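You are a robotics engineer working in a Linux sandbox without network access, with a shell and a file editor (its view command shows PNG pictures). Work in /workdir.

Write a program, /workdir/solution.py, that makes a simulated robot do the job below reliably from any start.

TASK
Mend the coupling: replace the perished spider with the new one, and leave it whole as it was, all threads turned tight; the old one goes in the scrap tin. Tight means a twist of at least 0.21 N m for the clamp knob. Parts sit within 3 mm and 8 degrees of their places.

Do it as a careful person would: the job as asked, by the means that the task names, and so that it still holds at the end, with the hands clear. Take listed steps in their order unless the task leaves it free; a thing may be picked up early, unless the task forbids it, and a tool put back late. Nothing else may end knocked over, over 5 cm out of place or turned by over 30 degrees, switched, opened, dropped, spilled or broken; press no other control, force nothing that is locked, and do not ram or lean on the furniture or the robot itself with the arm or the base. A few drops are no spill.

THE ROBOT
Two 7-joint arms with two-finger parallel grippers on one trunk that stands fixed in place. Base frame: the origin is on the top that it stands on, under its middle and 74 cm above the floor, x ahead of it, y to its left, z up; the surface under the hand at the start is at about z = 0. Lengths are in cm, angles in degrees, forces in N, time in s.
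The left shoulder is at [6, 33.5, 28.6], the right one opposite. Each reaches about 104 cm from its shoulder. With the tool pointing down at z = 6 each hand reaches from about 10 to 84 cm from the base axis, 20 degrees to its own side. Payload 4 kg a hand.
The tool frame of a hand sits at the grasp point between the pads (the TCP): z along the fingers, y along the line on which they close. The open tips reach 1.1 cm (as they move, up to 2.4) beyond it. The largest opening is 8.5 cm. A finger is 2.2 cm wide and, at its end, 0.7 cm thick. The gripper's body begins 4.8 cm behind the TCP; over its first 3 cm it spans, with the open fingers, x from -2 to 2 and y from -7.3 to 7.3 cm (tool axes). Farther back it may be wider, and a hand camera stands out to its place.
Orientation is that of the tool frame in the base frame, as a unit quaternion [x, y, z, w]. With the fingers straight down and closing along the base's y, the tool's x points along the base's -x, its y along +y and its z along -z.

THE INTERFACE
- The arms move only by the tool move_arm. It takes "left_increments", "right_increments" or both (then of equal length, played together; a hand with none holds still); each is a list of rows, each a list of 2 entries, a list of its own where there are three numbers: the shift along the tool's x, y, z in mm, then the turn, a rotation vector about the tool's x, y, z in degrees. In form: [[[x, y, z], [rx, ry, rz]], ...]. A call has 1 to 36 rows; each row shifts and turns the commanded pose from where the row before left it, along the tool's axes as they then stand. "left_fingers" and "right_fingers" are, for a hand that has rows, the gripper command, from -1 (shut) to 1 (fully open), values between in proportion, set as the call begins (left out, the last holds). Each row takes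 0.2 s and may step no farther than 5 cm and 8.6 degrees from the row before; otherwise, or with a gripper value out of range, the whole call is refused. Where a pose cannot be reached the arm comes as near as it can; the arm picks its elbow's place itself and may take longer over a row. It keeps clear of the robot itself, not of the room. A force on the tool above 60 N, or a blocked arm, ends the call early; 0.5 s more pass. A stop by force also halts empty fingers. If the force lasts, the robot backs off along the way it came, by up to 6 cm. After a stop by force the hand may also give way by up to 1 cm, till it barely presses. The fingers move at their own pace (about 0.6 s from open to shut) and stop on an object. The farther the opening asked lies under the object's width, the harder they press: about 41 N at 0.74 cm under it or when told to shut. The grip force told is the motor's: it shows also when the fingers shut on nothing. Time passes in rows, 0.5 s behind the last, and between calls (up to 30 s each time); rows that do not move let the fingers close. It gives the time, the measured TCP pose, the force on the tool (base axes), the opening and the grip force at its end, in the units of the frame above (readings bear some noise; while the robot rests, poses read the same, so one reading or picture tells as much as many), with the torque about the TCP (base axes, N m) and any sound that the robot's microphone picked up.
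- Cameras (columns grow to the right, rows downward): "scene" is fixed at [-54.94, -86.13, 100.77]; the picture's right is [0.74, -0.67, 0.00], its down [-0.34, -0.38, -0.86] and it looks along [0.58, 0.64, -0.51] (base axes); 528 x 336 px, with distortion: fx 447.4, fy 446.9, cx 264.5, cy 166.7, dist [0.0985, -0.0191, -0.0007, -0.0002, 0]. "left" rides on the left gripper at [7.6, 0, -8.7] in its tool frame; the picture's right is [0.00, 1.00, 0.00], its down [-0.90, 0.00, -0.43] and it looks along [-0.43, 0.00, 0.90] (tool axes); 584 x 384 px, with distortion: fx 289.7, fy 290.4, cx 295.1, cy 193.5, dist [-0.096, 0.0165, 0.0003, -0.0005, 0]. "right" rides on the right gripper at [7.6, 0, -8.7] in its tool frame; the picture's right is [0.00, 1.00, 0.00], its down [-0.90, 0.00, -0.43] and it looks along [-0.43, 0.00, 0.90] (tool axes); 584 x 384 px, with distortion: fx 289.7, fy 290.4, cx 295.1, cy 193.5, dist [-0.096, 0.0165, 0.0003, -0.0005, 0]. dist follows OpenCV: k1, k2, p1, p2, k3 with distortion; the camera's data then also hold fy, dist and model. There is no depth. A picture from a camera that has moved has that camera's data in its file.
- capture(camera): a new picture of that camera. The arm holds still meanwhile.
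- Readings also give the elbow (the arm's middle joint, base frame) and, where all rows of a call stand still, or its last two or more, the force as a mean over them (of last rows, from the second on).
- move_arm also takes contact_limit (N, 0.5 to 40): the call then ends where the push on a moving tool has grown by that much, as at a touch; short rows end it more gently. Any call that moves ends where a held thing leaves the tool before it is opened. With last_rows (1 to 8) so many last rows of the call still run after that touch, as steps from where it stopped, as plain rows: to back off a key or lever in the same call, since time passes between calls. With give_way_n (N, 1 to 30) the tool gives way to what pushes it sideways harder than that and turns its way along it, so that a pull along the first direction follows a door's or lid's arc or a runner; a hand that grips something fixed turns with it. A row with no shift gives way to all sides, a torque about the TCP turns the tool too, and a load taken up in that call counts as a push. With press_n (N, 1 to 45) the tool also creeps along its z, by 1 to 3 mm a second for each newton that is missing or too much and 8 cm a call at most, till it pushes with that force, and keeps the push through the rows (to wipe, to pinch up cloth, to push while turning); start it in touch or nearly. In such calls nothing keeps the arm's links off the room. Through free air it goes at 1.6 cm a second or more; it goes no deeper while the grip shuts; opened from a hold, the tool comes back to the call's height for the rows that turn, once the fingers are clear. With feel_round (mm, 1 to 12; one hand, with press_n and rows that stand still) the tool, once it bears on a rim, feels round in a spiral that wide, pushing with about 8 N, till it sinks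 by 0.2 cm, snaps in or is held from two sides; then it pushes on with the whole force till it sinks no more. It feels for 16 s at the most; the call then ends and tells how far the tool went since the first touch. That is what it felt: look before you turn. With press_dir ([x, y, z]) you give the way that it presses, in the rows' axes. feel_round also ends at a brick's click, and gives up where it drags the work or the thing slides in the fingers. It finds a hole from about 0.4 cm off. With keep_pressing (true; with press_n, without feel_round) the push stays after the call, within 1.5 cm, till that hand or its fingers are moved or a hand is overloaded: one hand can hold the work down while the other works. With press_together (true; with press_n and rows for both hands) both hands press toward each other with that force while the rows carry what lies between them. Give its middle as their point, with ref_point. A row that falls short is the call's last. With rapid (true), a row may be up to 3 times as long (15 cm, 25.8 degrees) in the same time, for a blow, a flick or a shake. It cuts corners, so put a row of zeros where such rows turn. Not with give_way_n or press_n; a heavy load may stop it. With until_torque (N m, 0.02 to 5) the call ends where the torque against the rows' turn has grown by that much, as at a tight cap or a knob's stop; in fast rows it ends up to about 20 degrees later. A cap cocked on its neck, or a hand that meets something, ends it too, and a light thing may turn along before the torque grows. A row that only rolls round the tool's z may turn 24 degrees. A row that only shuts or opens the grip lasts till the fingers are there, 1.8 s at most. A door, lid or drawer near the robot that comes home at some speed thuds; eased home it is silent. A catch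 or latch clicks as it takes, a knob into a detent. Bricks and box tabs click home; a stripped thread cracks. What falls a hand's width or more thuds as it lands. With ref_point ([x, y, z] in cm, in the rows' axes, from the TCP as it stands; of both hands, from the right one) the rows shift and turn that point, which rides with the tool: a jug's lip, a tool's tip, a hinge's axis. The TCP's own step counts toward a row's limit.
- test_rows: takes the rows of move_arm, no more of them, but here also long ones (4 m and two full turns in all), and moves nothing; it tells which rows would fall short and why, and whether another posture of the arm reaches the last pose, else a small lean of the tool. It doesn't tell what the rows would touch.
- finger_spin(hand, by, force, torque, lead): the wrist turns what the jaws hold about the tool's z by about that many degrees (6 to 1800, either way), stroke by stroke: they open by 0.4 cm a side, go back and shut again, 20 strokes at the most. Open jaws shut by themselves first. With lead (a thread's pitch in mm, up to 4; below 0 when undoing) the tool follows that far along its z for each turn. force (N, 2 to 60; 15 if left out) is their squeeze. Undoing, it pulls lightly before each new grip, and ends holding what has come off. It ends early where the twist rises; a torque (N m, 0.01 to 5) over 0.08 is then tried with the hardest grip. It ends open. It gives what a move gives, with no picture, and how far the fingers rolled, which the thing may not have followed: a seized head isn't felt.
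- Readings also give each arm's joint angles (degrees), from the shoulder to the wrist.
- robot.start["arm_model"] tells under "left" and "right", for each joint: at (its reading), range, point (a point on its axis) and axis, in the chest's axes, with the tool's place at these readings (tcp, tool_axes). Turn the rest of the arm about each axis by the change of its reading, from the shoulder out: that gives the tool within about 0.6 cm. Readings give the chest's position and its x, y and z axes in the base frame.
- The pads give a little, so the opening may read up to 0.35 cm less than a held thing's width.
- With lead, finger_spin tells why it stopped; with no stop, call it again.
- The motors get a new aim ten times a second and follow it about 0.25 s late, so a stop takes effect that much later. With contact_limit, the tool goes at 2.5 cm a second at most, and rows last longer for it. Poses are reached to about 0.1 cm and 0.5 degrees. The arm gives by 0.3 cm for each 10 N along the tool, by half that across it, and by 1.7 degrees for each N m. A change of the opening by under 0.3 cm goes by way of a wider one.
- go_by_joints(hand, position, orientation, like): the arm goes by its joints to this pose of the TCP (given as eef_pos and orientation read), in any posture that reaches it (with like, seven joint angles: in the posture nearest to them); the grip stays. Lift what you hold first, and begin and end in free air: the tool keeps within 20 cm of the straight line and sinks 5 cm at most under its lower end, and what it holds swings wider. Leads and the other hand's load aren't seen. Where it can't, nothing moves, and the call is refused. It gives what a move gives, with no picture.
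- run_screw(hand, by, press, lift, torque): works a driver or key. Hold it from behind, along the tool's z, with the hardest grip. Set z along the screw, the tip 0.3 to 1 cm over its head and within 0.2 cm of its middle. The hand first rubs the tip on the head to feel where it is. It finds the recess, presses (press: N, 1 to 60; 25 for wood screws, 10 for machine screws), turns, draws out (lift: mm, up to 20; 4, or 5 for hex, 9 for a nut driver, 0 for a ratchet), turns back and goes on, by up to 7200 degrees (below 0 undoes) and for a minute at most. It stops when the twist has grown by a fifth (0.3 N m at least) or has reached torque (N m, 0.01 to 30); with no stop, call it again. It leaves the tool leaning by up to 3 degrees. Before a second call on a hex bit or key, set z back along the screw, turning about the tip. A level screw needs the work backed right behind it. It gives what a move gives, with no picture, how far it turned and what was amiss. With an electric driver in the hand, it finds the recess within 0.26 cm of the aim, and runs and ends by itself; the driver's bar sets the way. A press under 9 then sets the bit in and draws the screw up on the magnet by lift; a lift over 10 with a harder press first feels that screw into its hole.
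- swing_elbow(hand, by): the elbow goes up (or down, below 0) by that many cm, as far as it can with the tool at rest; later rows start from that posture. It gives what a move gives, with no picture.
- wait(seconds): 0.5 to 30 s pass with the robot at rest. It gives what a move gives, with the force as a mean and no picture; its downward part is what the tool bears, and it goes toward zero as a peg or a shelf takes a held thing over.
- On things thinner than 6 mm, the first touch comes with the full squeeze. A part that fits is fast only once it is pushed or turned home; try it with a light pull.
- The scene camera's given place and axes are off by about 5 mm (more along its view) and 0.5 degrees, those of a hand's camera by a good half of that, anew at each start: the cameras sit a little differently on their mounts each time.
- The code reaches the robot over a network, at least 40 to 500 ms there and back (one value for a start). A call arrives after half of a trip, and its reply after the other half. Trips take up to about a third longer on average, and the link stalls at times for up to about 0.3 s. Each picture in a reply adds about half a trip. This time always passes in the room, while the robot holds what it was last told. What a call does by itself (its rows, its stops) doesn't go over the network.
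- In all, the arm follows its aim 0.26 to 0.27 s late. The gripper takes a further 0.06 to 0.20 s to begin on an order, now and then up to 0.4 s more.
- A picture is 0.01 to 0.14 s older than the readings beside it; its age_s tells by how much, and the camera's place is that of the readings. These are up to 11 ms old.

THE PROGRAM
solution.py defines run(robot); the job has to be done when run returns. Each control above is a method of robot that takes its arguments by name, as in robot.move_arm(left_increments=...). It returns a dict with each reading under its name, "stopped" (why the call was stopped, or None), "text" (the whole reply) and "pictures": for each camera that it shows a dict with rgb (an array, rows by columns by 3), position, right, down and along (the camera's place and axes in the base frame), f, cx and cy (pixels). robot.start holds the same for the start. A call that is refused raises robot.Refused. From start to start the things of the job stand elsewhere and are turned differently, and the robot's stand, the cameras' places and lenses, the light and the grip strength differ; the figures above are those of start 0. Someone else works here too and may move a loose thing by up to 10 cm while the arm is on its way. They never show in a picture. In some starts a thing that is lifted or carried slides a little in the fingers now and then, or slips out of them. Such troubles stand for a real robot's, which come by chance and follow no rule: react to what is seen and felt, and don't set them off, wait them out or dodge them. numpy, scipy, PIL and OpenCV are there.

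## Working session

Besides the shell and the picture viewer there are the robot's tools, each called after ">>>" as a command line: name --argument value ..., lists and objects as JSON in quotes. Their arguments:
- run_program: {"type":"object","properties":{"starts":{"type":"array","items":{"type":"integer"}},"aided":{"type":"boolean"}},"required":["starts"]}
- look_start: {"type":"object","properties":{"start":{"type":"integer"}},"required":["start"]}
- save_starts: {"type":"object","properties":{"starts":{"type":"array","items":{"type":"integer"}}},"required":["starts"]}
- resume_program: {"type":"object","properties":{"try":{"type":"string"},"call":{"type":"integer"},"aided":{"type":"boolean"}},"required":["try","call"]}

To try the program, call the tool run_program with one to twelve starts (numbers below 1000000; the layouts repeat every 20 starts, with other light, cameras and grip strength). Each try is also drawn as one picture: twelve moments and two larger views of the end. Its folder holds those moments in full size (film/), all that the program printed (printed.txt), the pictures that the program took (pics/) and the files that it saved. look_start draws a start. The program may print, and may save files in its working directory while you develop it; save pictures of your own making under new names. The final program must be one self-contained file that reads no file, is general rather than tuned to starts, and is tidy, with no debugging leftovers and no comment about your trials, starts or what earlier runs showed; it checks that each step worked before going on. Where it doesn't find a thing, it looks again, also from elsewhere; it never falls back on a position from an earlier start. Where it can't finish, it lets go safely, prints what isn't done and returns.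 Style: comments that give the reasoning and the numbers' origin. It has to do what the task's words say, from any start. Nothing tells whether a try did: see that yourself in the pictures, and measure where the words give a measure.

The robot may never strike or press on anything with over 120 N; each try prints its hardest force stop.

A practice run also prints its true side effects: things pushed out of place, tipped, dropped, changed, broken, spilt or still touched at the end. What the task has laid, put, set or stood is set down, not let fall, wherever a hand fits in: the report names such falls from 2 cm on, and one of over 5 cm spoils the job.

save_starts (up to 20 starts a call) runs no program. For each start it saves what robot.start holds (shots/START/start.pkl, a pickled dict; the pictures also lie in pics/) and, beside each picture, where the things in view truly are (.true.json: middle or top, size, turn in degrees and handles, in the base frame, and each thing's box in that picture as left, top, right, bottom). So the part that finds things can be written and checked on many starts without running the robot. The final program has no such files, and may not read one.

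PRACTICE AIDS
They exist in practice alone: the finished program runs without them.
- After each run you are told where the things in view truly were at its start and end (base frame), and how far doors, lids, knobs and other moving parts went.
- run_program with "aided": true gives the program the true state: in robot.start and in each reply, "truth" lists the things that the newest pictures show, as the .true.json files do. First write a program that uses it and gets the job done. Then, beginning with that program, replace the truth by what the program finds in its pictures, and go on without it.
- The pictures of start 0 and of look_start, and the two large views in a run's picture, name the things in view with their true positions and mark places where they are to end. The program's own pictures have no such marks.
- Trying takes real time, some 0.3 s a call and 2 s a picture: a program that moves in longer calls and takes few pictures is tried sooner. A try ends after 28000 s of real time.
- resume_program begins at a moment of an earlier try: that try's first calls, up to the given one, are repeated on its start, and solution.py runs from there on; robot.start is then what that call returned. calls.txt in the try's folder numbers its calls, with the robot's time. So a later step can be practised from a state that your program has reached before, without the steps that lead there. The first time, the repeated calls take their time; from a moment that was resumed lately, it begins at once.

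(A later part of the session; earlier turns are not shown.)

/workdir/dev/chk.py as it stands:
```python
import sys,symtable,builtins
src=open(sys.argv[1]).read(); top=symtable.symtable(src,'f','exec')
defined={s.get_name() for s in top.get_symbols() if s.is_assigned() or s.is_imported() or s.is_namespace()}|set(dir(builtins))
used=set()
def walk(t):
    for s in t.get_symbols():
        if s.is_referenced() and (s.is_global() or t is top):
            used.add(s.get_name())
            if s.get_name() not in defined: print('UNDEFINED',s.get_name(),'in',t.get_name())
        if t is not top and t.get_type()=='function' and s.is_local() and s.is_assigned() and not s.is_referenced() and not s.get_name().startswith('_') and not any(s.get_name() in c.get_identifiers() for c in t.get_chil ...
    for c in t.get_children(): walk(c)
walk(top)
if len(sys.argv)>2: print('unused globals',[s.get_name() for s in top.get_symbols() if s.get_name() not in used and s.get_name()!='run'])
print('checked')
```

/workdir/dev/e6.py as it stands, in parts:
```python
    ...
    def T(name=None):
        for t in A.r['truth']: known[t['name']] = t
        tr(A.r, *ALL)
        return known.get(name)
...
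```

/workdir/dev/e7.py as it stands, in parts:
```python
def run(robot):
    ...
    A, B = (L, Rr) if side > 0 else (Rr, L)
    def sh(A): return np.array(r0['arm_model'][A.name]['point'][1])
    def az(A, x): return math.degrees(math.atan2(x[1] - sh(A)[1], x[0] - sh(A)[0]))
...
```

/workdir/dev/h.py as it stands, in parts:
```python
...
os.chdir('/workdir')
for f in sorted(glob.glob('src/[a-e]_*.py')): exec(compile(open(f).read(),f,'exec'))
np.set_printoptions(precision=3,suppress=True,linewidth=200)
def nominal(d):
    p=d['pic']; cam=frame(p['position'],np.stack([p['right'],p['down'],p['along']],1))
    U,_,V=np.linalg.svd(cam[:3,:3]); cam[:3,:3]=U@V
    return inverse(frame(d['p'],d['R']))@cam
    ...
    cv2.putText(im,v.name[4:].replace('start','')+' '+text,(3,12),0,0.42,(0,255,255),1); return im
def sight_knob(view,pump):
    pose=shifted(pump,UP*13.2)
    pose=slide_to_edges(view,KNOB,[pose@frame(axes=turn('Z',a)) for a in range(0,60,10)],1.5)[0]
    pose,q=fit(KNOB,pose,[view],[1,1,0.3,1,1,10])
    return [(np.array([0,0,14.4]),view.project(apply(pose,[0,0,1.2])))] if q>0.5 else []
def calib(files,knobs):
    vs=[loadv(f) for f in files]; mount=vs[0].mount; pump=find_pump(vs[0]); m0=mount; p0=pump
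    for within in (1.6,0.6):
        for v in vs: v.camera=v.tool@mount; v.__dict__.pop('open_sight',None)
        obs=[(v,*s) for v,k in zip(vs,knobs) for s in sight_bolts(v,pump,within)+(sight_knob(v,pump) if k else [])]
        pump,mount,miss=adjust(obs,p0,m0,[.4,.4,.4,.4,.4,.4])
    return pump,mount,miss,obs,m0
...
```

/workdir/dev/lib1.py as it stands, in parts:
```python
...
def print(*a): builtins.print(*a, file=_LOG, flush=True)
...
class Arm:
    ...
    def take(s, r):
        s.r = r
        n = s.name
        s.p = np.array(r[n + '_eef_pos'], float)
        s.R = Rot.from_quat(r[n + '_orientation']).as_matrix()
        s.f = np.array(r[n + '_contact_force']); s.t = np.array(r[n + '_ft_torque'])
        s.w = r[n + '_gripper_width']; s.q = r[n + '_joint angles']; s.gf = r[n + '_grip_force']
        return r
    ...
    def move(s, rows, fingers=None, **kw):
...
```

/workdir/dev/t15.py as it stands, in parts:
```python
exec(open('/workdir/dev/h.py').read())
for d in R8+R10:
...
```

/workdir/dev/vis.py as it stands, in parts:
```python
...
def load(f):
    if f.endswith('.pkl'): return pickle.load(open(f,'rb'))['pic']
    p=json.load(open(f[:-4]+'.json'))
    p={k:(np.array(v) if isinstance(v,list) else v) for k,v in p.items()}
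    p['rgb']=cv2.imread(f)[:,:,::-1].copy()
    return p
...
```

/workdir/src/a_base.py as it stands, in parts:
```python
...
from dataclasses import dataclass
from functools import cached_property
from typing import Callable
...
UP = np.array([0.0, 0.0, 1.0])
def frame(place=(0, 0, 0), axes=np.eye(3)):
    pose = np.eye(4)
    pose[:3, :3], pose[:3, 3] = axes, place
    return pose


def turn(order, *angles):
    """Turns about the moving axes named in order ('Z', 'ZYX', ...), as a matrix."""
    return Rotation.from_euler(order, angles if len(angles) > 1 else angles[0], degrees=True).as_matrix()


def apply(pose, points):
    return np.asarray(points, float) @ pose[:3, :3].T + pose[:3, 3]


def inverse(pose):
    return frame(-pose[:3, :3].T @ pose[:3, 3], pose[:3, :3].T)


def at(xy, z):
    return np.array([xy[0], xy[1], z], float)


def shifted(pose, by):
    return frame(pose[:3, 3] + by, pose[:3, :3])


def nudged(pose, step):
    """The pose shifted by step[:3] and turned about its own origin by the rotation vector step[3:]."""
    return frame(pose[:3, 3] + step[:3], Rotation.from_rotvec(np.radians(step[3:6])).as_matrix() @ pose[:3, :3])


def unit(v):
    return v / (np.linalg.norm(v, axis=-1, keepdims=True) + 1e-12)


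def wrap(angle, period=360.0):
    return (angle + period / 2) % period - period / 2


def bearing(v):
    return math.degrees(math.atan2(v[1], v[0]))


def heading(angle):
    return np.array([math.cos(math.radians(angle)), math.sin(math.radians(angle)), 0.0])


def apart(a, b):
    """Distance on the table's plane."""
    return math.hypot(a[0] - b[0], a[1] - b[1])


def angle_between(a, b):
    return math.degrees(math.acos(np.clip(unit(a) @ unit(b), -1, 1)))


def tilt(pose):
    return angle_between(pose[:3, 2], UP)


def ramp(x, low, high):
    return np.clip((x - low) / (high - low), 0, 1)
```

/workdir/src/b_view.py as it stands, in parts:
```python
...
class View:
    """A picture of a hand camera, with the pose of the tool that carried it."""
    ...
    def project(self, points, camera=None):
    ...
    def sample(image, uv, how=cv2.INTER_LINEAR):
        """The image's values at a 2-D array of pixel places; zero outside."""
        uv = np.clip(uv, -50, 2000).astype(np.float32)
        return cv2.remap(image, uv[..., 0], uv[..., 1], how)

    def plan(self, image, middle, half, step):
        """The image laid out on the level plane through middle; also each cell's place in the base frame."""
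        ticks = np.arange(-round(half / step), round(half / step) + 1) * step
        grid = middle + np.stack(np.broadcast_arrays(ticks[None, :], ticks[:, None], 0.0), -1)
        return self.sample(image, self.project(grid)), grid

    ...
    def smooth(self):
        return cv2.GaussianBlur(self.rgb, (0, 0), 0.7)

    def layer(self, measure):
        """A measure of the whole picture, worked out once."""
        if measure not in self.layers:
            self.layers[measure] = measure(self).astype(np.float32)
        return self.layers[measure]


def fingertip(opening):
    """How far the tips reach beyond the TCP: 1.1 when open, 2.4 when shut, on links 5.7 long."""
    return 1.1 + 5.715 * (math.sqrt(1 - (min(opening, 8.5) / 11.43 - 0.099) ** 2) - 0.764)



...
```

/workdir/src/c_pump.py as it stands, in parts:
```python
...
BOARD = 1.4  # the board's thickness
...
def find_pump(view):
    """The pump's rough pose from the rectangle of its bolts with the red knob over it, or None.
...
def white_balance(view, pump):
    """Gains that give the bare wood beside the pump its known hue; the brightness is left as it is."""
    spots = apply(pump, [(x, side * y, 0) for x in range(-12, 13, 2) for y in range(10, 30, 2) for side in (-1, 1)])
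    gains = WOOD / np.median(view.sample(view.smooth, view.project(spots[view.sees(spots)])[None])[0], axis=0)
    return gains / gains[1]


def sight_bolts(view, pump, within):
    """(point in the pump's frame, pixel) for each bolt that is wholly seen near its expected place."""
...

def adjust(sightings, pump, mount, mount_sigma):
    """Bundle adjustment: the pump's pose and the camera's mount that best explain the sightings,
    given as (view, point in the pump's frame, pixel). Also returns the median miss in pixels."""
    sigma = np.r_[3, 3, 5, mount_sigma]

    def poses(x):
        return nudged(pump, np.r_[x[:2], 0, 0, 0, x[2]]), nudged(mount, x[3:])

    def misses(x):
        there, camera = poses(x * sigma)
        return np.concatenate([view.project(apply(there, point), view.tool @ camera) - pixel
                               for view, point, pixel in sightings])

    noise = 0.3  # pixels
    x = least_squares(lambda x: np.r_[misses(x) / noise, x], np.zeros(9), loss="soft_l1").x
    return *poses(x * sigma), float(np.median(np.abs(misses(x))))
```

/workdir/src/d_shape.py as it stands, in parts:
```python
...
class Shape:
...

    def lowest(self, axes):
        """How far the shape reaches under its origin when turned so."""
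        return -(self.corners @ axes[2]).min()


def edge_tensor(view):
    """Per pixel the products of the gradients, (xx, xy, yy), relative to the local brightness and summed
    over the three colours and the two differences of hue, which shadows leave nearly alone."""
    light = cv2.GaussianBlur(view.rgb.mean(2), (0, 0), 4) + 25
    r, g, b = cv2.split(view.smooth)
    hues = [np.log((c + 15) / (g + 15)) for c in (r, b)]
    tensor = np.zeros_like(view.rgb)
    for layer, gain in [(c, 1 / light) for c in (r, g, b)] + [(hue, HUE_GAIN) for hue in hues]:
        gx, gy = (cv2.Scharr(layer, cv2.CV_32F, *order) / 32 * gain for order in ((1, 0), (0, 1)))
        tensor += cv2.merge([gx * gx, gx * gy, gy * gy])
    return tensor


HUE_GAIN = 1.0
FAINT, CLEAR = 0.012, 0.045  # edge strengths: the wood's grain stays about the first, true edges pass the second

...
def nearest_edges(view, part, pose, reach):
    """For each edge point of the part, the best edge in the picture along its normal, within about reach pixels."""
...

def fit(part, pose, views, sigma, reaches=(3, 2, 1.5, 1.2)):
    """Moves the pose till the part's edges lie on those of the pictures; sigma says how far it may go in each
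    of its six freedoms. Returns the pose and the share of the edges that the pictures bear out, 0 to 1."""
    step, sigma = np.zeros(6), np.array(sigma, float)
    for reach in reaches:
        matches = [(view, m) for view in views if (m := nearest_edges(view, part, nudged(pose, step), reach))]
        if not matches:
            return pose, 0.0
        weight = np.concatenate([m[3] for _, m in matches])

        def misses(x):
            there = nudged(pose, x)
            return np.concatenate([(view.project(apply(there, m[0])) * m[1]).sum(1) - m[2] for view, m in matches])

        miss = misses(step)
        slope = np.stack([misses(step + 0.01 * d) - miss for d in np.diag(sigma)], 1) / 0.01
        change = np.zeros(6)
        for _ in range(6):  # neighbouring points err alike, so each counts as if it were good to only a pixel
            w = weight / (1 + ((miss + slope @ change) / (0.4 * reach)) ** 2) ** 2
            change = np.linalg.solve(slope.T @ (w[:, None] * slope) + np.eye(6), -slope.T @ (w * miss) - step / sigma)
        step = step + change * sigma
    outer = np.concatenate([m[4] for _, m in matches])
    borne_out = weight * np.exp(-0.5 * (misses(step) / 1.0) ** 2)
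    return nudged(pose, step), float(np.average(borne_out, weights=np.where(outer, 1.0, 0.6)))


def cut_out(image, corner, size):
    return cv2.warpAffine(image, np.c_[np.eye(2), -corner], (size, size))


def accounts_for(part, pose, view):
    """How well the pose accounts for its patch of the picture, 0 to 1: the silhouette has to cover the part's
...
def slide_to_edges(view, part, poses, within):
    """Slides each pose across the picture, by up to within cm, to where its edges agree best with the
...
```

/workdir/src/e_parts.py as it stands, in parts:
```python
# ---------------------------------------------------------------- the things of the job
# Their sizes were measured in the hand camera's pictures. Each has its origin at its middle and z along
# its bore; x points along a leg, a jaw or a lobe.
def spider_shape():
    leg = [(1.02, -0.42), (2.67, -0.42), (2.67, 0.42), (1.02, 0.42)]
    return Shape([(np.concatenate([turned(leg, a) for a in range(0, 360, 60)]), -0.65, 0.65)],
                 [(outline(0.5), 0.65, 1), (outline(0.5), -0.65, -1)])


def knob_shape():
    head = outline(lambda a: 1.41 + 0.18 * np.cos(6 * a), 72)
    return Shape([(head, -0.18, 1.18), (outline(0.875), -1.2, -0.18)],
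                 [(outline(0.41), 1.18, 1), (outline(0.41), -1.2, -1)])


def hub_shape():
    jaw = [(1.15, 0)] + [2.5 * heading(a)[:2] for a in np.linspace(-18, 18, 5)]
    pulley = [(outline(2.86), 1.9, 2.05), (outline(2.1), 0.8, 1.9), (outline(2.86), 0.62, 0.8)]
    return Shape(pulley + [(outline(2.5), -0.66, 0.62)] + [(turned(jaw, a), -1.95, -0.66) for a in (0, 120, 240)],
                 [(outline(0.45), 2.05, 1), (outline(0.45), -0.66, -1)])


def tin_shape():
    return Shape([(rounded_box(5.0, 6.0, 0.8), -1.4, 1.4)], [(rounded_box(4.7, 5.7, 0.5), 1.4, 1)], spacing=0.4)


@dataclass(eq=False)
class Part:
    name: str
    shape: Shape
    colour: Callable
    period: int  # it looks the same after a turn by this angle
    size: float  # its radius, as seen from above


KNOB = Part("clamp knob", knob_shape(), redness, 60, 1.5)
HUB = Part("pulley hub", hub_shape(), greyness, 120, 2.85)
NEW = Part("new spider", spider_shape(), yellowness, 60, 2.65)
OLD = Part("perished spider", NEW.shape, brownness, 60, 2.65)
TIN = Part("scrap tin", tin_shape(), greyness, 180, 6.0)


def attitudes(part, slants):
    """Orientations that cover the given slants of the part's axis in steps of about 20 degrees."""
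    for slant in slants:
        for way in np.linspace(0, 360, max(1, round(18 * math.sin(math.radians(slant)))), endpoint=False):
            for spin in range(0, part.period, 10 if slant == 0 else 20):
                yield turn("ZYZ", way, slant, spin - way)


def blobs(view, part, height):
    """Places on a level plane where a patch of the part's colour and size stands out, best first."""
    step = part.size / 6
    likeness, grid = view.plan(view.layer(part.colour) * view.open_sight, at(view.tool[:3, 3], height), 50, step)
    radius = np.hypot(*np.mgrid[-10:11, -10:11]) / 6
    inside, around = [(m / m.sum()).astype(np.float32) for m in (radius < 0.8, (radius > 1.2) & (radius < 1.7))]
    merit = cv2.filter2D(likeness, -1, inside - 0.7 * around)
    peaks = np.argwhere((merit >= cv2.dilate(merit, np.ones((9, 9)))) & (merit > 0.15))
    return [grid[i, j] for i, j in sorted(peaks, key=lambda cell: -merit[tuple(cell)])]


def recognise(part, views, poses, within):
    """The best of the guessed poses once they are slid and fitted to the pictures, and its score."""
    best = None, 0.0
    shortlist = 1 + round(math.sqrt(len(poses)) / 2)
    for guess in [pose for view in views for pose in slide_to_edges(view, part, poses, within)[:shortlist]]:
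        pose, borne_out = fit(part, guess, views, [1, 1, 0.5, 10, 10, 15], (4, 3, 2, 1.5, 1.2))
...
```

```bash
cd /workdir; python3 - <<'E'
s=open('src/d_shape.py').read()
a=s.index('def fit('); b=s.index('def cut_out')
s=s[:a]+'''def fit(part, pose, views, sigma, axes=np.eye(3)):
    """Moves the pose till the part's edges lie on those of the pictures; sigma says how far it may go along
    and about each of the axes. Returns the pose and the share of its edges that the pictures bear out."""
    freedoms = np.kron(np.eye(2), axes) * sigma
    step = np.zeros(6)
    for reach in (4, 3, 2, 1.5, 1.2):
        matches = [(view, m) for view in views if (m := nearest_edges(view, part, nudged(pose, freedoms @ step), reach))]
        if not matches:
            return pose, 0.0
        weight = np.concatenate([m[3] for _, m in matches])

        def misses(x):
            there = nudged(pose, freedoms @ x)
            return np.concatenate([(view.project(apply(there, m[0])) * m[1]).sum(1) - m[2] for view, m in matches])

        miss = misses(step)
        slope = np.stack([misses(step + 0.01 * d) - miss for d in np.eye(6)], 1) / 0.01
        change = np.zeros(6)
        for _ in range(6):  # neighbouring points err alike, so each counts as if it were good to only a pixel
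            w = weight / (1 + ((miss + slope @ change) / (0.4 * reach)) ** 2) ** 2
            change = np.linalg.solve(slope.T @ (w[:, None] * slope) + np.eye(6), -slope.T @ (w * miss) - step)
        step = step + change
    outer = np.concatenate([m[4] for _, m in matches])
    borne_out = weight * np.exp(-0.5 * misses(step) ** 2)
    return nudged(pose, freedoms @ step), float(np.average(borne_out, weights=np.where(outer, 1.0, 0.6)))


'''+s[b:]
s=s.replace('''[(hue, HUE_GAIN) for hue in hues]''','''[(hue, 1.0) for hue in hues]''').replace('HUE_GAIN = 1.0\n','')
open('src/d_shape.py','w').write(s)

s=open('src/e_parts.py').read()
a=s.index('@dataclass')
s=s[:a]+'''@dataclass(eq=False)
class Part:
    name: str
    shape: Shape
    colour: Callable
    period: int  # it looks the same after a turn by this angle
    size: float  # its radius, as seen from above
    sure: float  # a score that other things do not reach, while the part itself gets about 0.2 more
    rests: tuple = (0,)  # slants of its axis at which it can be laid down
    pinch: float = 0.0  # the point on its axis that the pads close on
    bite: float = 0.3  # how far the fingertips reach past that point
    seat: float = 0.0  # the height of its middle over the board when it is on the pump
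    bore: float = 0.0  # where on its axis the shaft enters it

    @property
    def legged(self):
        """A spider has no upper side, and is held by the tips of two legs."""
        return self.shape is SPIDER

    def normal(self, pose):
        return pose @ FLIP if self.legged and pose[2, 2] < 0 else pose


FLIP = frame(axes=turn("X", 180))
SPIDER = spider_shape()
KNOB = Part("clamp knob", knob_shape(), redness, 60, 1.5, 0.5, (0, 55, 90, 180), 0.5, 0.75, 13.2, -1.2)
HUB = Part("pulley hub", hub_shape(), greyness, 120, 2.85, 0.52, (0, 88, 100, 180), 1.0, 0.95, 9.95, -0.66)
NEW = Part("new spider", SPIDER, yellowness, 60, 2.65, 0.45, seat=8.5, bore=-0.65)
OLD = Part("perished spider", SPIDER, brownness, 60, 2.65, 0.45, seat=8.5, bore=-0.65)
TIN = Part("scrap tin", tin_shape(), greyness, 180, 6.0, 0.38)


def attitudes(part):
    """Orientations that cover, in steps of about 20 degrees, all the ways in which the part may lie."""
    for slant in range(0, 1 if part is TIN else 91 if part.legged else 181, 20):
        for way in np.linspace(0, 360, max(1, round(18 * math.sin(math.radians(slant)))), endpoint=False):
            for spin in range(0, part.period, 20 if slant else 10):
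                yield turn("ZYZ", way, slant, spin - way)


def blobs(views, part, height):
    """(merit, place) of each patch of the part's colour and size that all views put on this level."""
    middle, step = at(views[0].tool[:3, 3], height), part.size / 6
    radius = np.hypot(*np.mgrid[-10:11, -10:11]) / 6
    inside, around = [(m / m.sum()).astype(np.float32) for m in (radius < 0.8, (radius > 1.2) & (radius < 1.7))]
    plans = [view.plan(view.layer(part.colour) * view.open_sight, middle, 50, step) for view in views]
    merit = np.min([cv2.filter2D(likeness, -1, inside - 0.7 * around) for likeness, _ in plans], axis=0)
    peaks = np.argwhere((merit >= cv2.dilate(merit, np.ones((9, 9)))) & (merit > 0.15))
    return [(merit[i, j], plans[0][1][i, j]) for i, j in peaks]


def recognise(part, views, guesses, within):
    """The best of the guessed poses once they are slid and fitted to the pictures, and its score, 0 to 1.
    A guess rests on something, so a fit that sinks far under it counts for less."""
    best = guesses[0], 0.0
    for guess in [pose for view in views for pose in slide_to_edges(view, part, guesses, within)[:12]]:
        pose, borne_out = fit(part, guess, views, [1, 1, 0.5, 10, 10, 15])
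        sunk = part.shape.bottom(guess) - part.shape.bottom(pose)
        score = math.sqrt(borne_out * np.mean([accounts_for(part, pose, view) for view in views])) * ramp(sunk, 3, 0.7)
        best = max(best, (pose, score), key=lambda found: found[1])
    return best


def recognise_again(part, view, pose):
    """As recognise, for a part that is thought to be at about this pose but may be turned or upside down."""
    guesses = [pose @ frame(axes=turn("Z", spin)) for spin in range(0, part.period, 10)]
    found = [recognise(part, [view], guesses, 1.0)]
    if len(part.rests) > 1:
        found.append(recognise(part, [view], [guess @ FLIP for guess in guesses], 1.0))
    return max(found, key=lambda f: f[1])
'''
open('src/e_parts.py','w').write(s)
s=open('src/d_shape.py').read()
s=s.replace('''    def lowest(self, axes):
        """How far the shape reaches under its origin when turned so."""
        return -(self.corners @ axes[2]).min()
''','''    def bottom(self, pose):
        return (self.corners @ pose[2, :3]).min() + pose[2, 3]

    def top(self, pose):
        return (self.corners @ pose[2, :3]).max() + pose[2, 3]

    def resting(self, place, axes, support):
        """The pose in which the shape, turned so, rests at this place on a support of that height."""
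        return frame(at(place, support - self.bottom(frame(axes=axes))), axes)
''')
open('src/d_shape.py','w').write(s)
s=open('src/c_pump.py').read()
s=s.replace('def adjust(sightings, pump, mount, mount_sigma):','def adjust(sightings, pump, mount, sigma):').replace('    sigma = np.r_[3, 3, 5, mount_sigma]\n','')
s=s.replace('''given as (view, point in the pump's frame, pixel). Also returns the median miss in pixels."""''','''given as (view, point in the pump's frame, pixel). sigma: how far the pump's x, y and yaw and the mount's
    six freedoms may be off. Also returns the median miss in pixels."""''')
s=s.replace('''def adjust(''','''def sight_knob(view, pump):
    """Likewise for the mouth of the knob's bore, which ties down the shaft's axis high above the bolts."""
    seat = pump @ frame(UP * KNOB.seat)
    guess = slide_to_edges(view, KNOB, [seat @ frame(axes=axes) for axes in list(attitudes(KNOB))[:6]], 1.5)[0]
    pose, borne_out = fit(KNOB, guess, [view], [1, 1, 0.3, 0.3, 0.3, 10])
    mouth = UP * KNOB.shape.top(frame())
    return [(UP * KNOB.seat + mouth, view.project(apply(pose, mouth)))] if borne_out > 0.5 else []


def adjust(''')
open('src/c_pump.py','w').write(s)
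s=open('dev/h.py').read()
a=s.index('def sight_knob'); b=s.index('def calib')
s=s[:a]+s[b:]
s=s.replace('[.4,.4,.4,.4,.4,.4])','np.array([3,3,5,.4,.4,.4,.4,.4,.4]))').replace("'src/[a-e]_*.py'","'src/[a-h]_*.py'")
open('dev/h.py','w').write(s)
E
cat > src/f_hand.py <<'E'


# ---------------------------------------------------------------- the hand

class Setback(Exception):
    """A step went wrong in a way that another try may mend."""


STILL = [[0.0, 0.0, 0.0], [0.0, 0.0, 0.0]]
WIDEST = 8.52


def down(yaw):
    """The tool pointing straight down, with its camera on the side opposite to the heading yaw."""
    return turn("Z", yaw) @ np.diag([-1.0, 1.0, -1.0])


def lean_and_yaw(pose):
    """The tool's orientation as a lean (a level rotation vector, in degrees) applied to down(yaw)."""
    lean = unit(np.cross(-UP, pose[:3, 2])) * angle_between(-UP, pose[:3, 2])
    return lean, bearing(-Rotation.from_rotvec(-np.radians(lean)).apply(pose[:3, 0]))


def difference(start, goal):
    """The step by which nudged() takes start to goal."""
    return np.r_[goal[:3, 3] - start[:3, 3], np.degrees(Rotation.from_matrix(goal[:3, :3] @ start[:3, :3].T).as_rotvec())]


def near(a, b, distance, angle):
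    step = difference(a, b)
    return np.linalg.norm(step[:3]) < distance and np.linalg.norm(step[3:]) < angle


def way(start, goal, sweep=None, stride=4.0):
    """The poses of a straight move in rows that the robot takes (under 5 cm and 8.6 degrees), gentle at
    both ends. sweep is the change of yaw, where it is not to be the shortest."""
    (lean, yaw), (last_lean, last_yaw) = lean_and_yaw(start), lean_and_yaw(goal)
    sweep = wrap(last_yaw - yaw) if sweep is None else sweep
    shift = goal[:3, 3] - start[:3, 3]
    count = math.ceil(max(np.linalg.norm(shift) / stride, (abs(sweep) + np.linalg.norm(last_lean - lean)) / 7.5))
    shares = np.cumsum([0.5] + [1] * (count - 1) + [0.5, 0.2] if count > 1 else [1])
    return [frame(start[:3, 3] + s * shift,
                  Rotation.from_rotvec(np.radians(lean + s * (last_lean - lean))).as_matrix() @ down(yaw + s * sweep))
            for s in shares / shares[-1]]


@lru_cache
def hand_balls(opening):
    """The hand as balls (x, y, z, radius) in the tool's frame: pads, links, body, wrist and camera."""
    tip, inner = fingertip(opening), opening / 2
    finger = [(x, inner + y, tip - 0.1, 0.1) for x in (-1, 0, 1) for y in (0.1, 0.6)]
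    finger += [(x, inner + r, tip - back, r) for x in (-0.6, 0.6) for back, r in ((0.9, 0.45), (1.9, 0.55), (2.9, 0.7))]
    finger += [(x, inner + 1.7, tip - back, 1.1) for x in (-0.8, 0.8) for back in (4.7, 6.2)]
    finger += [(0, y, -6.8, 2.0) for y in (1.2, inner + 1.1)]
    rest = [(0, 0, -11, 4.2), (0, 0, -16, 5), (0, 0, -23, 5.5), (0, 0, -31, 6.5), (7.8, 0, -9.6, 2.8), (4.5, 0, -11, 2.5)]
    return np.array([(x, side * y, z, r) for x, y, z, r in finger for side in (-1, 1)] + rest)


class Hand:
    """One arm with its gripper and camera. Each move is reckoned from the measured pose."""

    def __init__(self, robot, side):
        self.robot, self.side, self.outward = robot, side, 1 if side == "left" else -1
        start, picture = robot.start, robot.start["pictures"][side]
        chest = frame(start["chest position"], np.transpose(start["chest axes"]))
        self.shoulder = apply(chest, start["arm_model"][side]["point"][1])
        self.load = None  # the part between the fingers
        self.note(start)
        axes = Rotation.from_matrix(np.transpose([picture[name] for name in ("right", "down", "along")]))
        self.mount = inverse(self.tool) @ frame(picture["position"], axes.as_matrix())
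        self.balance = 1.0

    def note(self, reply):
        def reading(name):
            return reply[f"{self.side}_{name}"]

        self.tool = frame(reading("eef_pos"), Rotation.from_quat(reading("orientation")).as_matrix())
        self.opening, self.torque, self.last_joint = reading("gripper_width"), reading("ft_torque"), reading("joint angles")[6]

    def look(self):
        picture = self.robot.capture(camera=self.side)["pictures"][self.side]
        return View(picture, self.tool, self.mount, self.opening, self.balance)

    def azimuth(self, pose):
        """The way from the shoulder to the wrist's middle, which is 31 cm behind the TCP."""
        return bearing(apply(pose, (0, 0, -31)) - self.shoulder)

    def twist(self, pose):
        """About how far the last joint is turned from the middle of its range of 350 degrees."""
        return wrap(lean_and_yaw(pose)[1] + 180 - self.azimuth(pose))

    def upright(self, place, twist=0.0):
        return frame(place, down(bearing(np.subtract(place, self.shoulder)) - 180 + twist))

    def sweep_to(self, goal):
        """The change of yaw that takes the tool to the goal without passing the last joint's end."""
        wound = -self.outward * self.last_joint
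        wound += wrap(self.twist(self.tool) - wound)
        return wrap(self.azimuth(goal) - self.azimuth(self.tool)) + self.twist(goal) - wound

    def may_reach(self, pose):
        """A quick first test: by the arm model, the wrist gets 24.3 to 73.4 cm from the shoulder."""
        return 25.5 < np.linalg.norm(apply(pose, (0, 0, -31)) - self.shoulder) < 72 and abs(self.twist(pose)) < 125

    def rows(self, start, poses):
        steps = [inverse(a) @ b for a, b in zip([start] + poses, poses)]
        return [[(10 * s[:3, 3]).tolist(), np.degrees(Rotation.from_matrix(s[:3, :3]).as_rotvec()).tolist()] for s in steps]

    def reaches(self, poses):
        some = poses[::-math.ceil(len(poses) / 36)][::-1]
        return "every row is in reach" in self.robot.test_rows(**{f"{self.side}_increments": self.rows(self.tool, some)})["text"]

    def play(self, rows, **options):
        """Runs the rows and returns why they were stopped, if they were."""
        reply = self.robot.move_arm(**{f"{self.side}_increments": rows}, **options)
        self.note(reply)
        # The fingers are told to close 0.8 under a part's width; with the part they stay within 0.35 of it.
        if self.load and (self.opening < 2 * self.load.size - 0.55 or "left the tool" in (reply["stopped"] or "")):
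            lost, self.load = self.load, None
            raise Setback(f"the {lost.name} has left the fingers")
        return reply["stopped"]

    def follow(self, poses, **options):
        """As play, for poses. An arm that cannot reach falls short without a stop, so the arrival is checked."""
        rows = self.rows(self.tool, poses)
        for first in range(0, len(rows), 36):
            if stopped := self.play(rows[first:first + 36], **options):
                return stopped
        return None if near(self.tool, poses[-1], 1.0, 4.0) else "the arm fell short"

    def go(self, poses):
        if stopped := self.follow(poses):
            raise Setback(f"a move through free air failed: {stopped}")

    def settle(self, goal):
        """The arm arrives up to 0.2 cm off; a few damped corrections take that down to 0.04."""
        self.go(way(self.tool, goal))
        for _ in range(5):
            if apart(self.tool[:3, 3], goal[:3, 3]) < 0.04 and near(self.tool, goal, 0.2, 0.6):
                break
            self.go([nudged(self.tool, 0.7 * difference(self.tool, goal))])

    def feel(self, rise, force):
        """Goes straight up or down in short rows; True if a push of that force ended the move."""
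        goal = shifted(self.tool, UP * rise)
        return bool(self.follow(way(self.tool, goal, stride=max(0.1, abs(rise) / 20)), contact_limit=force))

    def fingers(self, opening):
        self.play([STILL], **{f"{self.side}_fingers": min(2 * opening / WIDEST - 1, 1.0)})

    def grip(self, part):
        """0.8 cm under the width gives the whole squeeze."""
        self.fingers(2 * part.size - 0.8)
        if abs(self.opening - 2 * part.size) > 0.5:
            raise Setback(f"the fingers did not close on the {part.name}")
        self.load = part

    def release(self):
        self.load = None
        self.fingers(self.opening + SPARE)

    def roll(self, angle, pitch=0.0, **options):
        """Turns about the tool's own axis, clockwise from above, following a thread of that pitch."""
        count = math.ceil(abs(angle) / 24)
        return self.play([[[0.0, 0.0, 10 * pitch * angle / 360 / count], [0.0, 0.0, angle / count]]] * count, **options)


SPARE = 1.4  # how much wider than a part the fingers stand as they pass it
E
cat > src/g_bench.py <<'E'


# ---------------------------------------------------------------- what stands on the bench

SHAFT_TIP = BOARD + 12.8
JAW_ROOTS = BOARD + 7.8  # the face of the lower hub, on which the spider lies
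JAW_TOPS = JAW_ROOTS + 1.4


def block(pose, half_x, half_y, corner, top):
    """An upright prism with round corners that stands on the table; with no half sizes, a cylinder."""
    return (*pose[:2, 3], *unit(pose[:2, 0] + 1e-9), half_x, half_y, corner, top)


def clearance(blocks, pose, balls):
    """The least gap between the blocks and the balls that ride with the pose."""
    x, y, cos, sin, half_x, half_y, corner, top = blocks.T
    px, py, pz = apply(pose, balls[:, :3]).T[:, :, None]
    along, across = np.abs((px - x) * cos + (py - y) * sin) - half_x, np.abs((py - y) * cos - (px - x) * sin) - half_y

    def outside(a, b):
        return np.hypot(np.maximum(a, 0), np.maximum(b, 0)) + np.minimum(np.maximum(a, b), 0)

    return (outside(outside(along, across) - corner, pz - top) - balls[:, 3:]).min()


class Bench:
    """Where things were last seen. The board is a fixture round the pump; its sizes are from plan views."""

    def __init__(self, pump, shoulders):
        self.pump, self.shoulders = pump, shoulders
        self.things = {part: self.seat(part) for part in (KNOB, HUB, OLD)}
        self.felt = []  # blocks for whatever was met where the board should have been bare

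    @property
    def shaft(self):
        return self.pump[:3, 3]

    def seat(self, part, spin=0.0):
        return self.pump @ frame(UP * part.seat, turn("Z", spin))

    def on_shaft(self, pose):
        return apart(pose[:3, 3], self.shaft) < 1.0 and pose[2, 3] > JAW_ROOTS

    def in_tin(self, place):
        return TIN in self.things and all(np.abs(apply(inverse(self.things[TIN]), place)[:2]) < (4.7, 5.7))

    def within(self, place, margin):
        """Whether the place is over the board or no farther than margin from it."""
        return all(np.abs(apply(inverse(self.pump), place)[:2]) < np.add((15.5, 36), margin))

    def floor(self, place):
        return BOARD + 0.4 if self.in_tin(place) else BOARD if self.within(place, 0) else 0.0

    def floors(self):
        blocks = [block(self.pump, 200, 200, 0, 0), block(self.pump, 15.5, 36, 0, BOARD)]
        return np.array(blocks + [block(self.things[TIN], 4.7, 5.7, 0, BOARD + 0.4)] if TIN in self.things else blocks)

    def obstacles(self, but=None):
        def fixed(x, y, half_x, half_y, corner, height):
            return block(self.pump @ frame((x, y, 0)), half_x, half_y, corner, BOARD + height)

        blocks = [fixed(0, 0, 4.2, 5.7, 0.8, 1.5), fixed(0, 0, 6.2, 4.8, 0, 1.2), fixed(0, 0, 3.1, 7.6, 0, 1.2),  # foot, cleats
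                  fixed(0, 0, 0, 5.4, 1.5, 4.2), fixed(0, 0, 0, 0, 4.3, 5.2),  # ports, casing
                  fixed(0, 0, 0, 0, 2.2, JAW_TOPS - BOARD), fixed(0, 0, 0, 0, 0.4, SHAFT_TIP - BOARD),
                  fixed(-2, -18.5, 3, 1.7, 0, 1.2)]  # the two rails
        # Behind the board is where the leaflet and the other belongings stand; the leaflet leans back.
        blocks += [fixed(front + 30, 0, 30, 100, 0, height) for front, height in ((17, 8), (20, 17), (23, 27))]
        blocks += [block(frame(shoulder), 0, 0, 6.5, shoulder[2] + 6) for shoulder in self.shoulders]
        for part, pose in self.things.items():
            if part is TIN:
                blocks += [block(pose @ frame((x, y, 0)), 0 if x else 4.8, 0 if y else 5.8, 0.25, BOARD + 2.8)
                           for x, y in ((4.85, 0), (-4.85, 0), (0, 5.85), (0, -5.85))]
            elif part is not but:
                radius = part.size if abs(pose[2, 2]) > 0.95 else part.shape.radius
                blocks.append(block(frame(pose[:3, 3]), 0, 0, radius, part.shape.top(pose)))
        return np.array(blocks + self.felt)

    def candidates(self, part, views):
        """(place, height of its support) where the views suggest the part, best first: on the bench, or
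        somewhere on the stack."""
        found = [(merit, place, self.floor(place)) for merit, place in blobs(views, part, BOARD + 1.5)
                 if self.within(place, (7, 20))]
        on_stack = [(merit, place, max(JAW_ROOTS, place[2] - part.shape.top(frame())))
                    for level in np.arange(JAW_ROOTS + 0.7, SHAFT_TIP + 3, 1.2) if part is not TIN
                    for merit, place in blobs(views, part, level) if apart(place, self.shaft) < 3.5]
        found += sorted(on_stack, key=lambda f: -f[0])[:2]
        return [(place, support) for _, place, support in sorted(found, key=lambda f: -f[0])]

    def free_spots(self, hand):
        """(cost, place) of the roomiest places on the board that the hand reaches pointing straight down."""
        obstacles, spots = self.obstacles(), []
        for x, y in itertools.product(range(-10, 11, 2), range(-30, 31, 2)):
            place = apply(self.pump, (x, y, 0))
            room = clearance(obstacles, frame(place), np.array([[0, 0, 0.5, 0]]))
            if room > 4.5 and 28 < apart(place, hand.shoulder) < 55 and not self.in_tin(place):
                spots.append((3 * max(9 - room, 0) + 0.1 * apart(place, self.shaft), place))
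        best = []
        for cost, place in sorted(spots, key=lambda s: s[0]):
            if all(apart(place, other) > 5 for _, other in best):
                best.append((cost, place))
        return best[:6]


# ---------------------------------------------------------------- ways to take a part and to lay it down
# The tool may pitch about the line on which the fingers close: 40 degrees with the camera going down,
# 58 with it going up; beyond that, camera or body would come near the board. The difference between
# the pitch at taking and at laying down turns a fallen part upright, a quarter turn at a time.

PITCHES = range(-40, 57, 8)


def pitch_cost(pitch):
    if not -41 < pitch < 58:
        return math.inf
    return 0.15 * abs(pitch) + 25 * (pitch / (58 if pitch > 0 else 40)) ** 2


def slant_in_hand(part, axis):
    """The pitch at which the tool holds the part upright; axis is the part's, in the tool's frame."""
    return wrap(math.degrees(math.atan2(axis[0], -axis[2])), 180 if part.legged else 360)


def room_cost(obstacles, tool, part):
    """What it costs to come near things with the fingers closed on the part and open round it."""
    gap = min(clearance(obstacles, tool, hand_balls(2 * part.size + more)) for more in (0, SPARE))
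    return 15 * max(1.2 - gap, 0) if gap > 0.1 else math.inf


def grasps(bench, part, pose):
    """(cost, tool pose) for each way to take the part; the cost counts how upright it can then be laid."""
    axis, obstacles, floors = pose[:3, 2], bench.obstacles(but=part), bench.floors()
    level = unit(np.cross(axis, UP)) if abs(axis[2]) < 0.999 and not part.legged else pose[:3, 0]
    reach = fingertip(2 * part.size) - part.bite
    for angle in range(0, 360, 60 if part.legged else 15):
        closing = Rotation.from_rotvec(math.radians(angle) * axis).apply(level)
        ahead = unit(closing * closing[2] - UP)
        for pitch in PITCHES if abs(closing[2]) < 0.55 else ():
            axes = np.transpose([np.cross(closing, ahead), closing, ahead]) @ turn("Y", pitch)
            tool = frame(apply(pose, UP * part.pinch) - reach * axes[:, 2], axes)
            # A pitched pad comes down corner first, so it is held that much higher.
            higher = max(0.25 - clearance(floors, tool, hand_balls(2 * part.size)), 0)
            if higher < 0.3 + 1.1 * abs(axes[2, 0]):
                tool = shifted(tool, UP * higher)
                slant = slant_in_hand(part, axis @ axes)
                then = min([rest + pitch_cost(wrap(slant - side * rest)) for rest in part.rests for side in (-1, 1)] + [300])
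                yield pitch_cost(pitch) + then + 40 * abs(closing[2]) + room_cost(obstacles, tool, part), tool


def placings(bench, part, grip, spots):
    """(cost, tool pose) for each way to lay the part down at one of the spots; grip is its pose in the hand."""
    obstacles = bench.obstacles()
    axis = -grip[:3, 2] if part.legged and grip[2, 2] > 0 else grip[:3, 2]
    closing = unit((0, 1, 0) - axis * axis[1])
    held = np.transpose([np.cross(closing, axis), closing, axis])  # the part's axis and the closing line, in the tool
    for slant, yaw in itertools.product({side * rest for rest in part.rests for side in (-1, 1)}, range(0, 360, 15)):
        axes = turn("ZY", yaw, slant) @ held.T
        pitch = math.degrees(math.atan2(axes[2, 0], -axes[2, 2]))
        for cost, place in spots if pitch_cost(pitch) < math.inf else ():
            tool = part.shape.resting(place, axes @ grip[:3, :3], bench.floor(place)) @ inverse(grip)
            yield cost + abs(slant) + pitch_cost(pitch) + room_cost(obstacles, tool, part), tool
E
cat > src/h_job.py <<'E'


# ---------------------------------------------------------------- the job

class GiveUp(Exception):
    """The job cannot be finished."""


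TRIES = 8  # at each step
CRUISE = 19.5  # the TCP's least height on its way: the fingertips then pass over the whole stack
HOVER = 4.5  # over a grasp: the fingertips are then higher than any of the parts can stand
THREAD = 0.125  # the knob's pitch
STROKE = 200  # a turn of the wrist that keeps well inside its range
TIGHT = 0.32  # N m: half as much again as the 0.21 asked, since a reading scatters by about 0.03


class Job:
    def __init__(self, robot):
        self.hands = [Hand(robot, side) for side in ("left", "right")]
        self.hand = self.bench = None
        self.grip = None  # the held part's pose in the tool's frame
        self.blocked = []  # grasps on whose way the fingers met something
        self.jaws = None  # the heading of one of the lower hub's jaws, in the pump's frame

    def steps(self):
        return [("find the pump", self.survey),
                ("find the new spider", lambda: self.locate(NEW)),
                ("find the scrap tin", lambda: self.locate(TIN)),
                ("take off the clamp knob", lambda: self.put_aside(KNOB)),
                ("take off the pulley hub", lambda: self.put_aside(HUB)),
                ("see how the jaws stand", self.read_jaws),
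                ("put the perished spider in the scrap tin", self.scrap),
                ("fit the new spider", lambda: self.fit_on_shaft(NEW, self.jaws + 30)),
                ("fit the pulley hub", lambda: self.fit_on_shaft(HUB, self.jaws + 60)),
                ("screw the clamp knob tight", self.screw_on),
                ("check the scrap tin", self.check_tin),
                ("bring the hand clear", self.withdraw)]

    def persist(self, step, refused):
        """Each step starts from wherever its part is, so after a setback it is simply begun again."""
        for _ in range(TRIES):
            try:
                self.let_go()
                return step()
            except (Setback, refused) as why:
                print(f"Trying again: {why}.")
        raise GiveUp

    def let_go(self):
        """Lays down whatever the hand holds, or leaves it where it is fast, and lifts the open hand."""
        hand = self.hand
        if hand is None:
            return
        if hand.load and self.lift():
            self.set_down(self.bench.free_spots(hand))
        if hand.load or hand.opening < 2.5:
            hand.release()

    # ------------------------------------------------------------ getting about

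    def route(self, goal):
        """Up, across and down, at the least height that clears everything; None if there is none."""
        hand = self.hand
        if near(hand.tool, goal, HOVER + 1, 10) and apart(hand.tool[:3, 3], goal[:3, 3]) < 1:
            return way(hand.tool, goal)
        balls, obstacles = hand_balls(round(hand.opening, 1)), self.bench.obstacles()
        if hand.load:
            balls = np.vstack([balls, (*self.grip[:3, 3], hand.load.shape.radius)])
        for height in np.arange(max(hand.tool[2, 3], goal[2, 3], CRUISE), 46, 2):
            begin, end = (frame(at(pose[:3, 3], height), pose[:3, :3]) for pose in (hand.tool, goal))
            across = way(begin, end, hand.sweep_to(goal))
            if all(clearance(obstacles, pose, balls) > 0.5 for pose in across):
                return way(hand.tool, begin) + across + way(end, goal)
        return None

    def approach(self, options, above, purpose):
        """Goes to that height above the cheapest of the (cost, tool pose) options that the arm can get to,
        and returns the pose."""
        hand = self.hand
        options = [(cost + 0.04 * abs(hand.twist(tool)), tool) for cost, tool in options
                   if cost < math.inf and hand.may_reach(tool)]
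        for _, tool in sorted(options, key=lambda option: option[0])[:40]:
            route = self.route(shifted(tool, UP * above))
            if route and hand.reaches(route + way(route[-1], tool)):
                hand.go(route)
                return tool
        raise Setback(f"no clear way to {purpose}")

    def look_at(self, place, height, twist=0):
        """A picture from over the place, or from as near to that as the arm and the surroundings allow."""
        hand, obstacles, options = self.hand, self.bench.obstacles(), []
        for back, higher in itertools.product((0, 5, -5, 10, -10, 20), (0, 4, 8)):
            tool = hand.upright(at(place, height + higher) - back * heading(bearing(place - hand.shoulder)), twist)
            if clearance(obstacles, tool, hand_balls(WIDEST)) > 1:
                options.append((abs(back) + higher, tool))
        self.approach(options, 0, "a viewpoint")
        return hand.look()

    def withdraw(self):
        self.approach([(0, self.hand.upright((35, 30 * self.hand.outward, 38)))], 0, "withdraw")

    # ------------------------------------------------------------ finding things

    def survey(self):
        """Finds the pump, gives the work to the arm on its side, and calibrates that arm's camera."""
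        self.hand = None

        def fly(hand, x, y):
            goal = frame((x, y * hand.outward, 38), down(180))  # high over all that stands on the bench
            hand.go(way(hand.tool, goal, hand.sweep_to(goal)))

        # The hand that starts nearer the middle makes room first.
        hands = sorted(self.hands, key=lambda hand: abs(hand.tool[1, 3]))
        for hand in hands:
            fly(hand, 35, 30)
        for (x, y), hand in itertools.product([(35, 30), (35, 50), (45, 15), (25, 15)], hands[::-1]):
            fly(hand, x, y)
            view = hand.look()
            if (pump := find_pump(view)) is not None:
                break
            fly(hand, 35, 30)
        else:
            raise Setback("the pump is not in sight")
        if pump[1, 3] * hand.outward < 0:
            fly(hand, 35, 30)
            hand = next(other for other in hands if other is not hand)
            fly(hand, pump[0, 3] + 5, abs(pump[1, 3]))
            view = hand.look()
        fly(next(other for other in hands if other is not hand), 30, 60)
        hand.balance = hand.balance * white_balance(view, pump)
        self.hand, self.bench = hand, Bench(pump, [each.shoulder for each in hands])
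        self.calibrate()

    def calibrate(self):
        """The camera's given place is up to 0.5 cm off, and the bores leave 0.1. Views of the bolts and the
        knob from two heights, with the wrist turned both ways, give its true place along with the pump's."""
        hand, bench = self.hand, self.bench
        views = [self.look_at(bench.shaft, height, twist)
                 for height, twist in ((36, 0), (30, 90), (21, 90), (21, 0), (30, -90), (21, -90))]
        pump, mount = bench.pump, hand.mount
        for within in (1.6, 0.6):
            for view in views:
                view.camera = view.tool @ mount
            sightings = [(view, *s) for view in views for s in sight_bolts(view, pump, within) + sight_knob(view, pump)]
            if len(sightings) < 12:
                raise Setback("too little of the pump was seen")
            pump, mount, miss = adjust(sightings, bench.pump, hand.mount, np.array([3, 3, 5] + [0.4] * 6))
        if miss > 0.6:
            raise Setback("the views of the pump do not agree")
        hand.mount, self.bench = mount, Bench(pump, bench.shoulders)

    def follow_pump(self, view):
        """The pump has about 1 mm of play between its cleats."""
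        sightings = [(view, *s) for s in sight_bolts(view, self.bench.pump, 0.6)]
        if len(sightings) >= 2:
            sigma = np.array([0.1, 0.1, 0.5] + [1e-6] * 6)
            self.bench.pump = adjust(sightings, self.bench.pump, self.hand.mount, sigma)[0]

    def locate(self, part):
        """The part's pose: where it was last seen, or else where a search finds it. The search looks for its
        colour from high up, first round the hand, then takes a close look at each likely place from two sides."""
        bench = self.bench
        if part in bench.things:
            return bench.things[part]
        for middle in [self.hand.tool[:3, 3]] + [apply(bench.pump, (0, y, 0)) for y in (0, -28, 28)]:
            for place, _ in bench.candidates(part, [self.look_at(middle, 38, twist) for twist in (-25, 25)])[:3]:
                views = [self.look_at(place, max(CRUISE, place[2] + 8), twist) for twist in (40, -40)]
                found = [recognise(part, views, [part.shape.resting(spot, axes, support) for axes in attitudes(part)], 0.7 * part.size)
                         for spot, support in bench.candidates(part, views)[:3] if apart(spot, place) < 13]
                pose, score = max(found + [(None, 0)], key=lambda f: f[1])
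                if score > part.sure:
                    return self.remember(part, pose, views)
        raise Setback(f"the {part.name} is not in sight")

    def remember(self, part, pose, views):
        """A fit's tilt is good to about 5 degrees, so a part that seems so nearly level is fitted as level."""
        pose = part.normal(pose)
        if abs(pose[2, 2]) > math.cos(math.radians(6)):
            level = turn("ZX", bearing(pose[:3, 0]), 0 if pose[2, 2] > 0 else 180)
            pose = fit(part, frame(pose[:3, 3], level), views, [0.3, 0.3, 0.3, 1e-3, 1e-3, 5])[0]
        self.bench.things[part] = pose
        return pose

    def confirm(self, part, view):
        """The part's pose in a new picture. If it is no longer about where it was, it is forgotten."""
        pose, score = recognise_again(part, view, self.bench.things.pop(part))
        if score < part.sure:
            raise Setback(f"the {part.name} is not where it was expected")
        return self.remember(part, pose, [view])

    def check_grip(self):
        """Measures how the part sits in the fingers, as it may slide there. Returns the picture."""
        hand, part = self.hand, self.hand.load
        view, guess = hand.look(), hand.tool @ self.grip
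        pose, score = recognise_again(part, view, guess)
        if score < part.sure - 0.1:
            raise Setback(f"the {part.name} is not seen well in the fingers")
        # The pads centre it and square it to themselves; what is left is a slide along them or a pivot between them.
        grip = inverse(hand.tool) @ pose
        axis = unit((self.grip if angle_between(grip[:3, 2], self.grip[:3, 2]) < 6 else grip)[:3, 2] * (1, 0, 1))
        first = unit(grip[:3, 0] - axis * (grip[:3, 0] @ axis))
        grip = frame(grip[:3, 3] * (1, 0, 1), np.transpose([first, np.cross(axis, first), axis]))
        pose = fit(part, hand.tool @ grip, [view], [0.3, 0.02, 0.3, 0.1, 0.4, 5], hand.tool[:3, :3])[0]
        self.grip = inverse(hand.tool) @ pose
        return view

    # ------------------------------------------------------------ taking and laying down

    def pick(self, part):
        hand, bench = self.hand, self.bench
        pose = self.locate(part)
        for _ in range(3):
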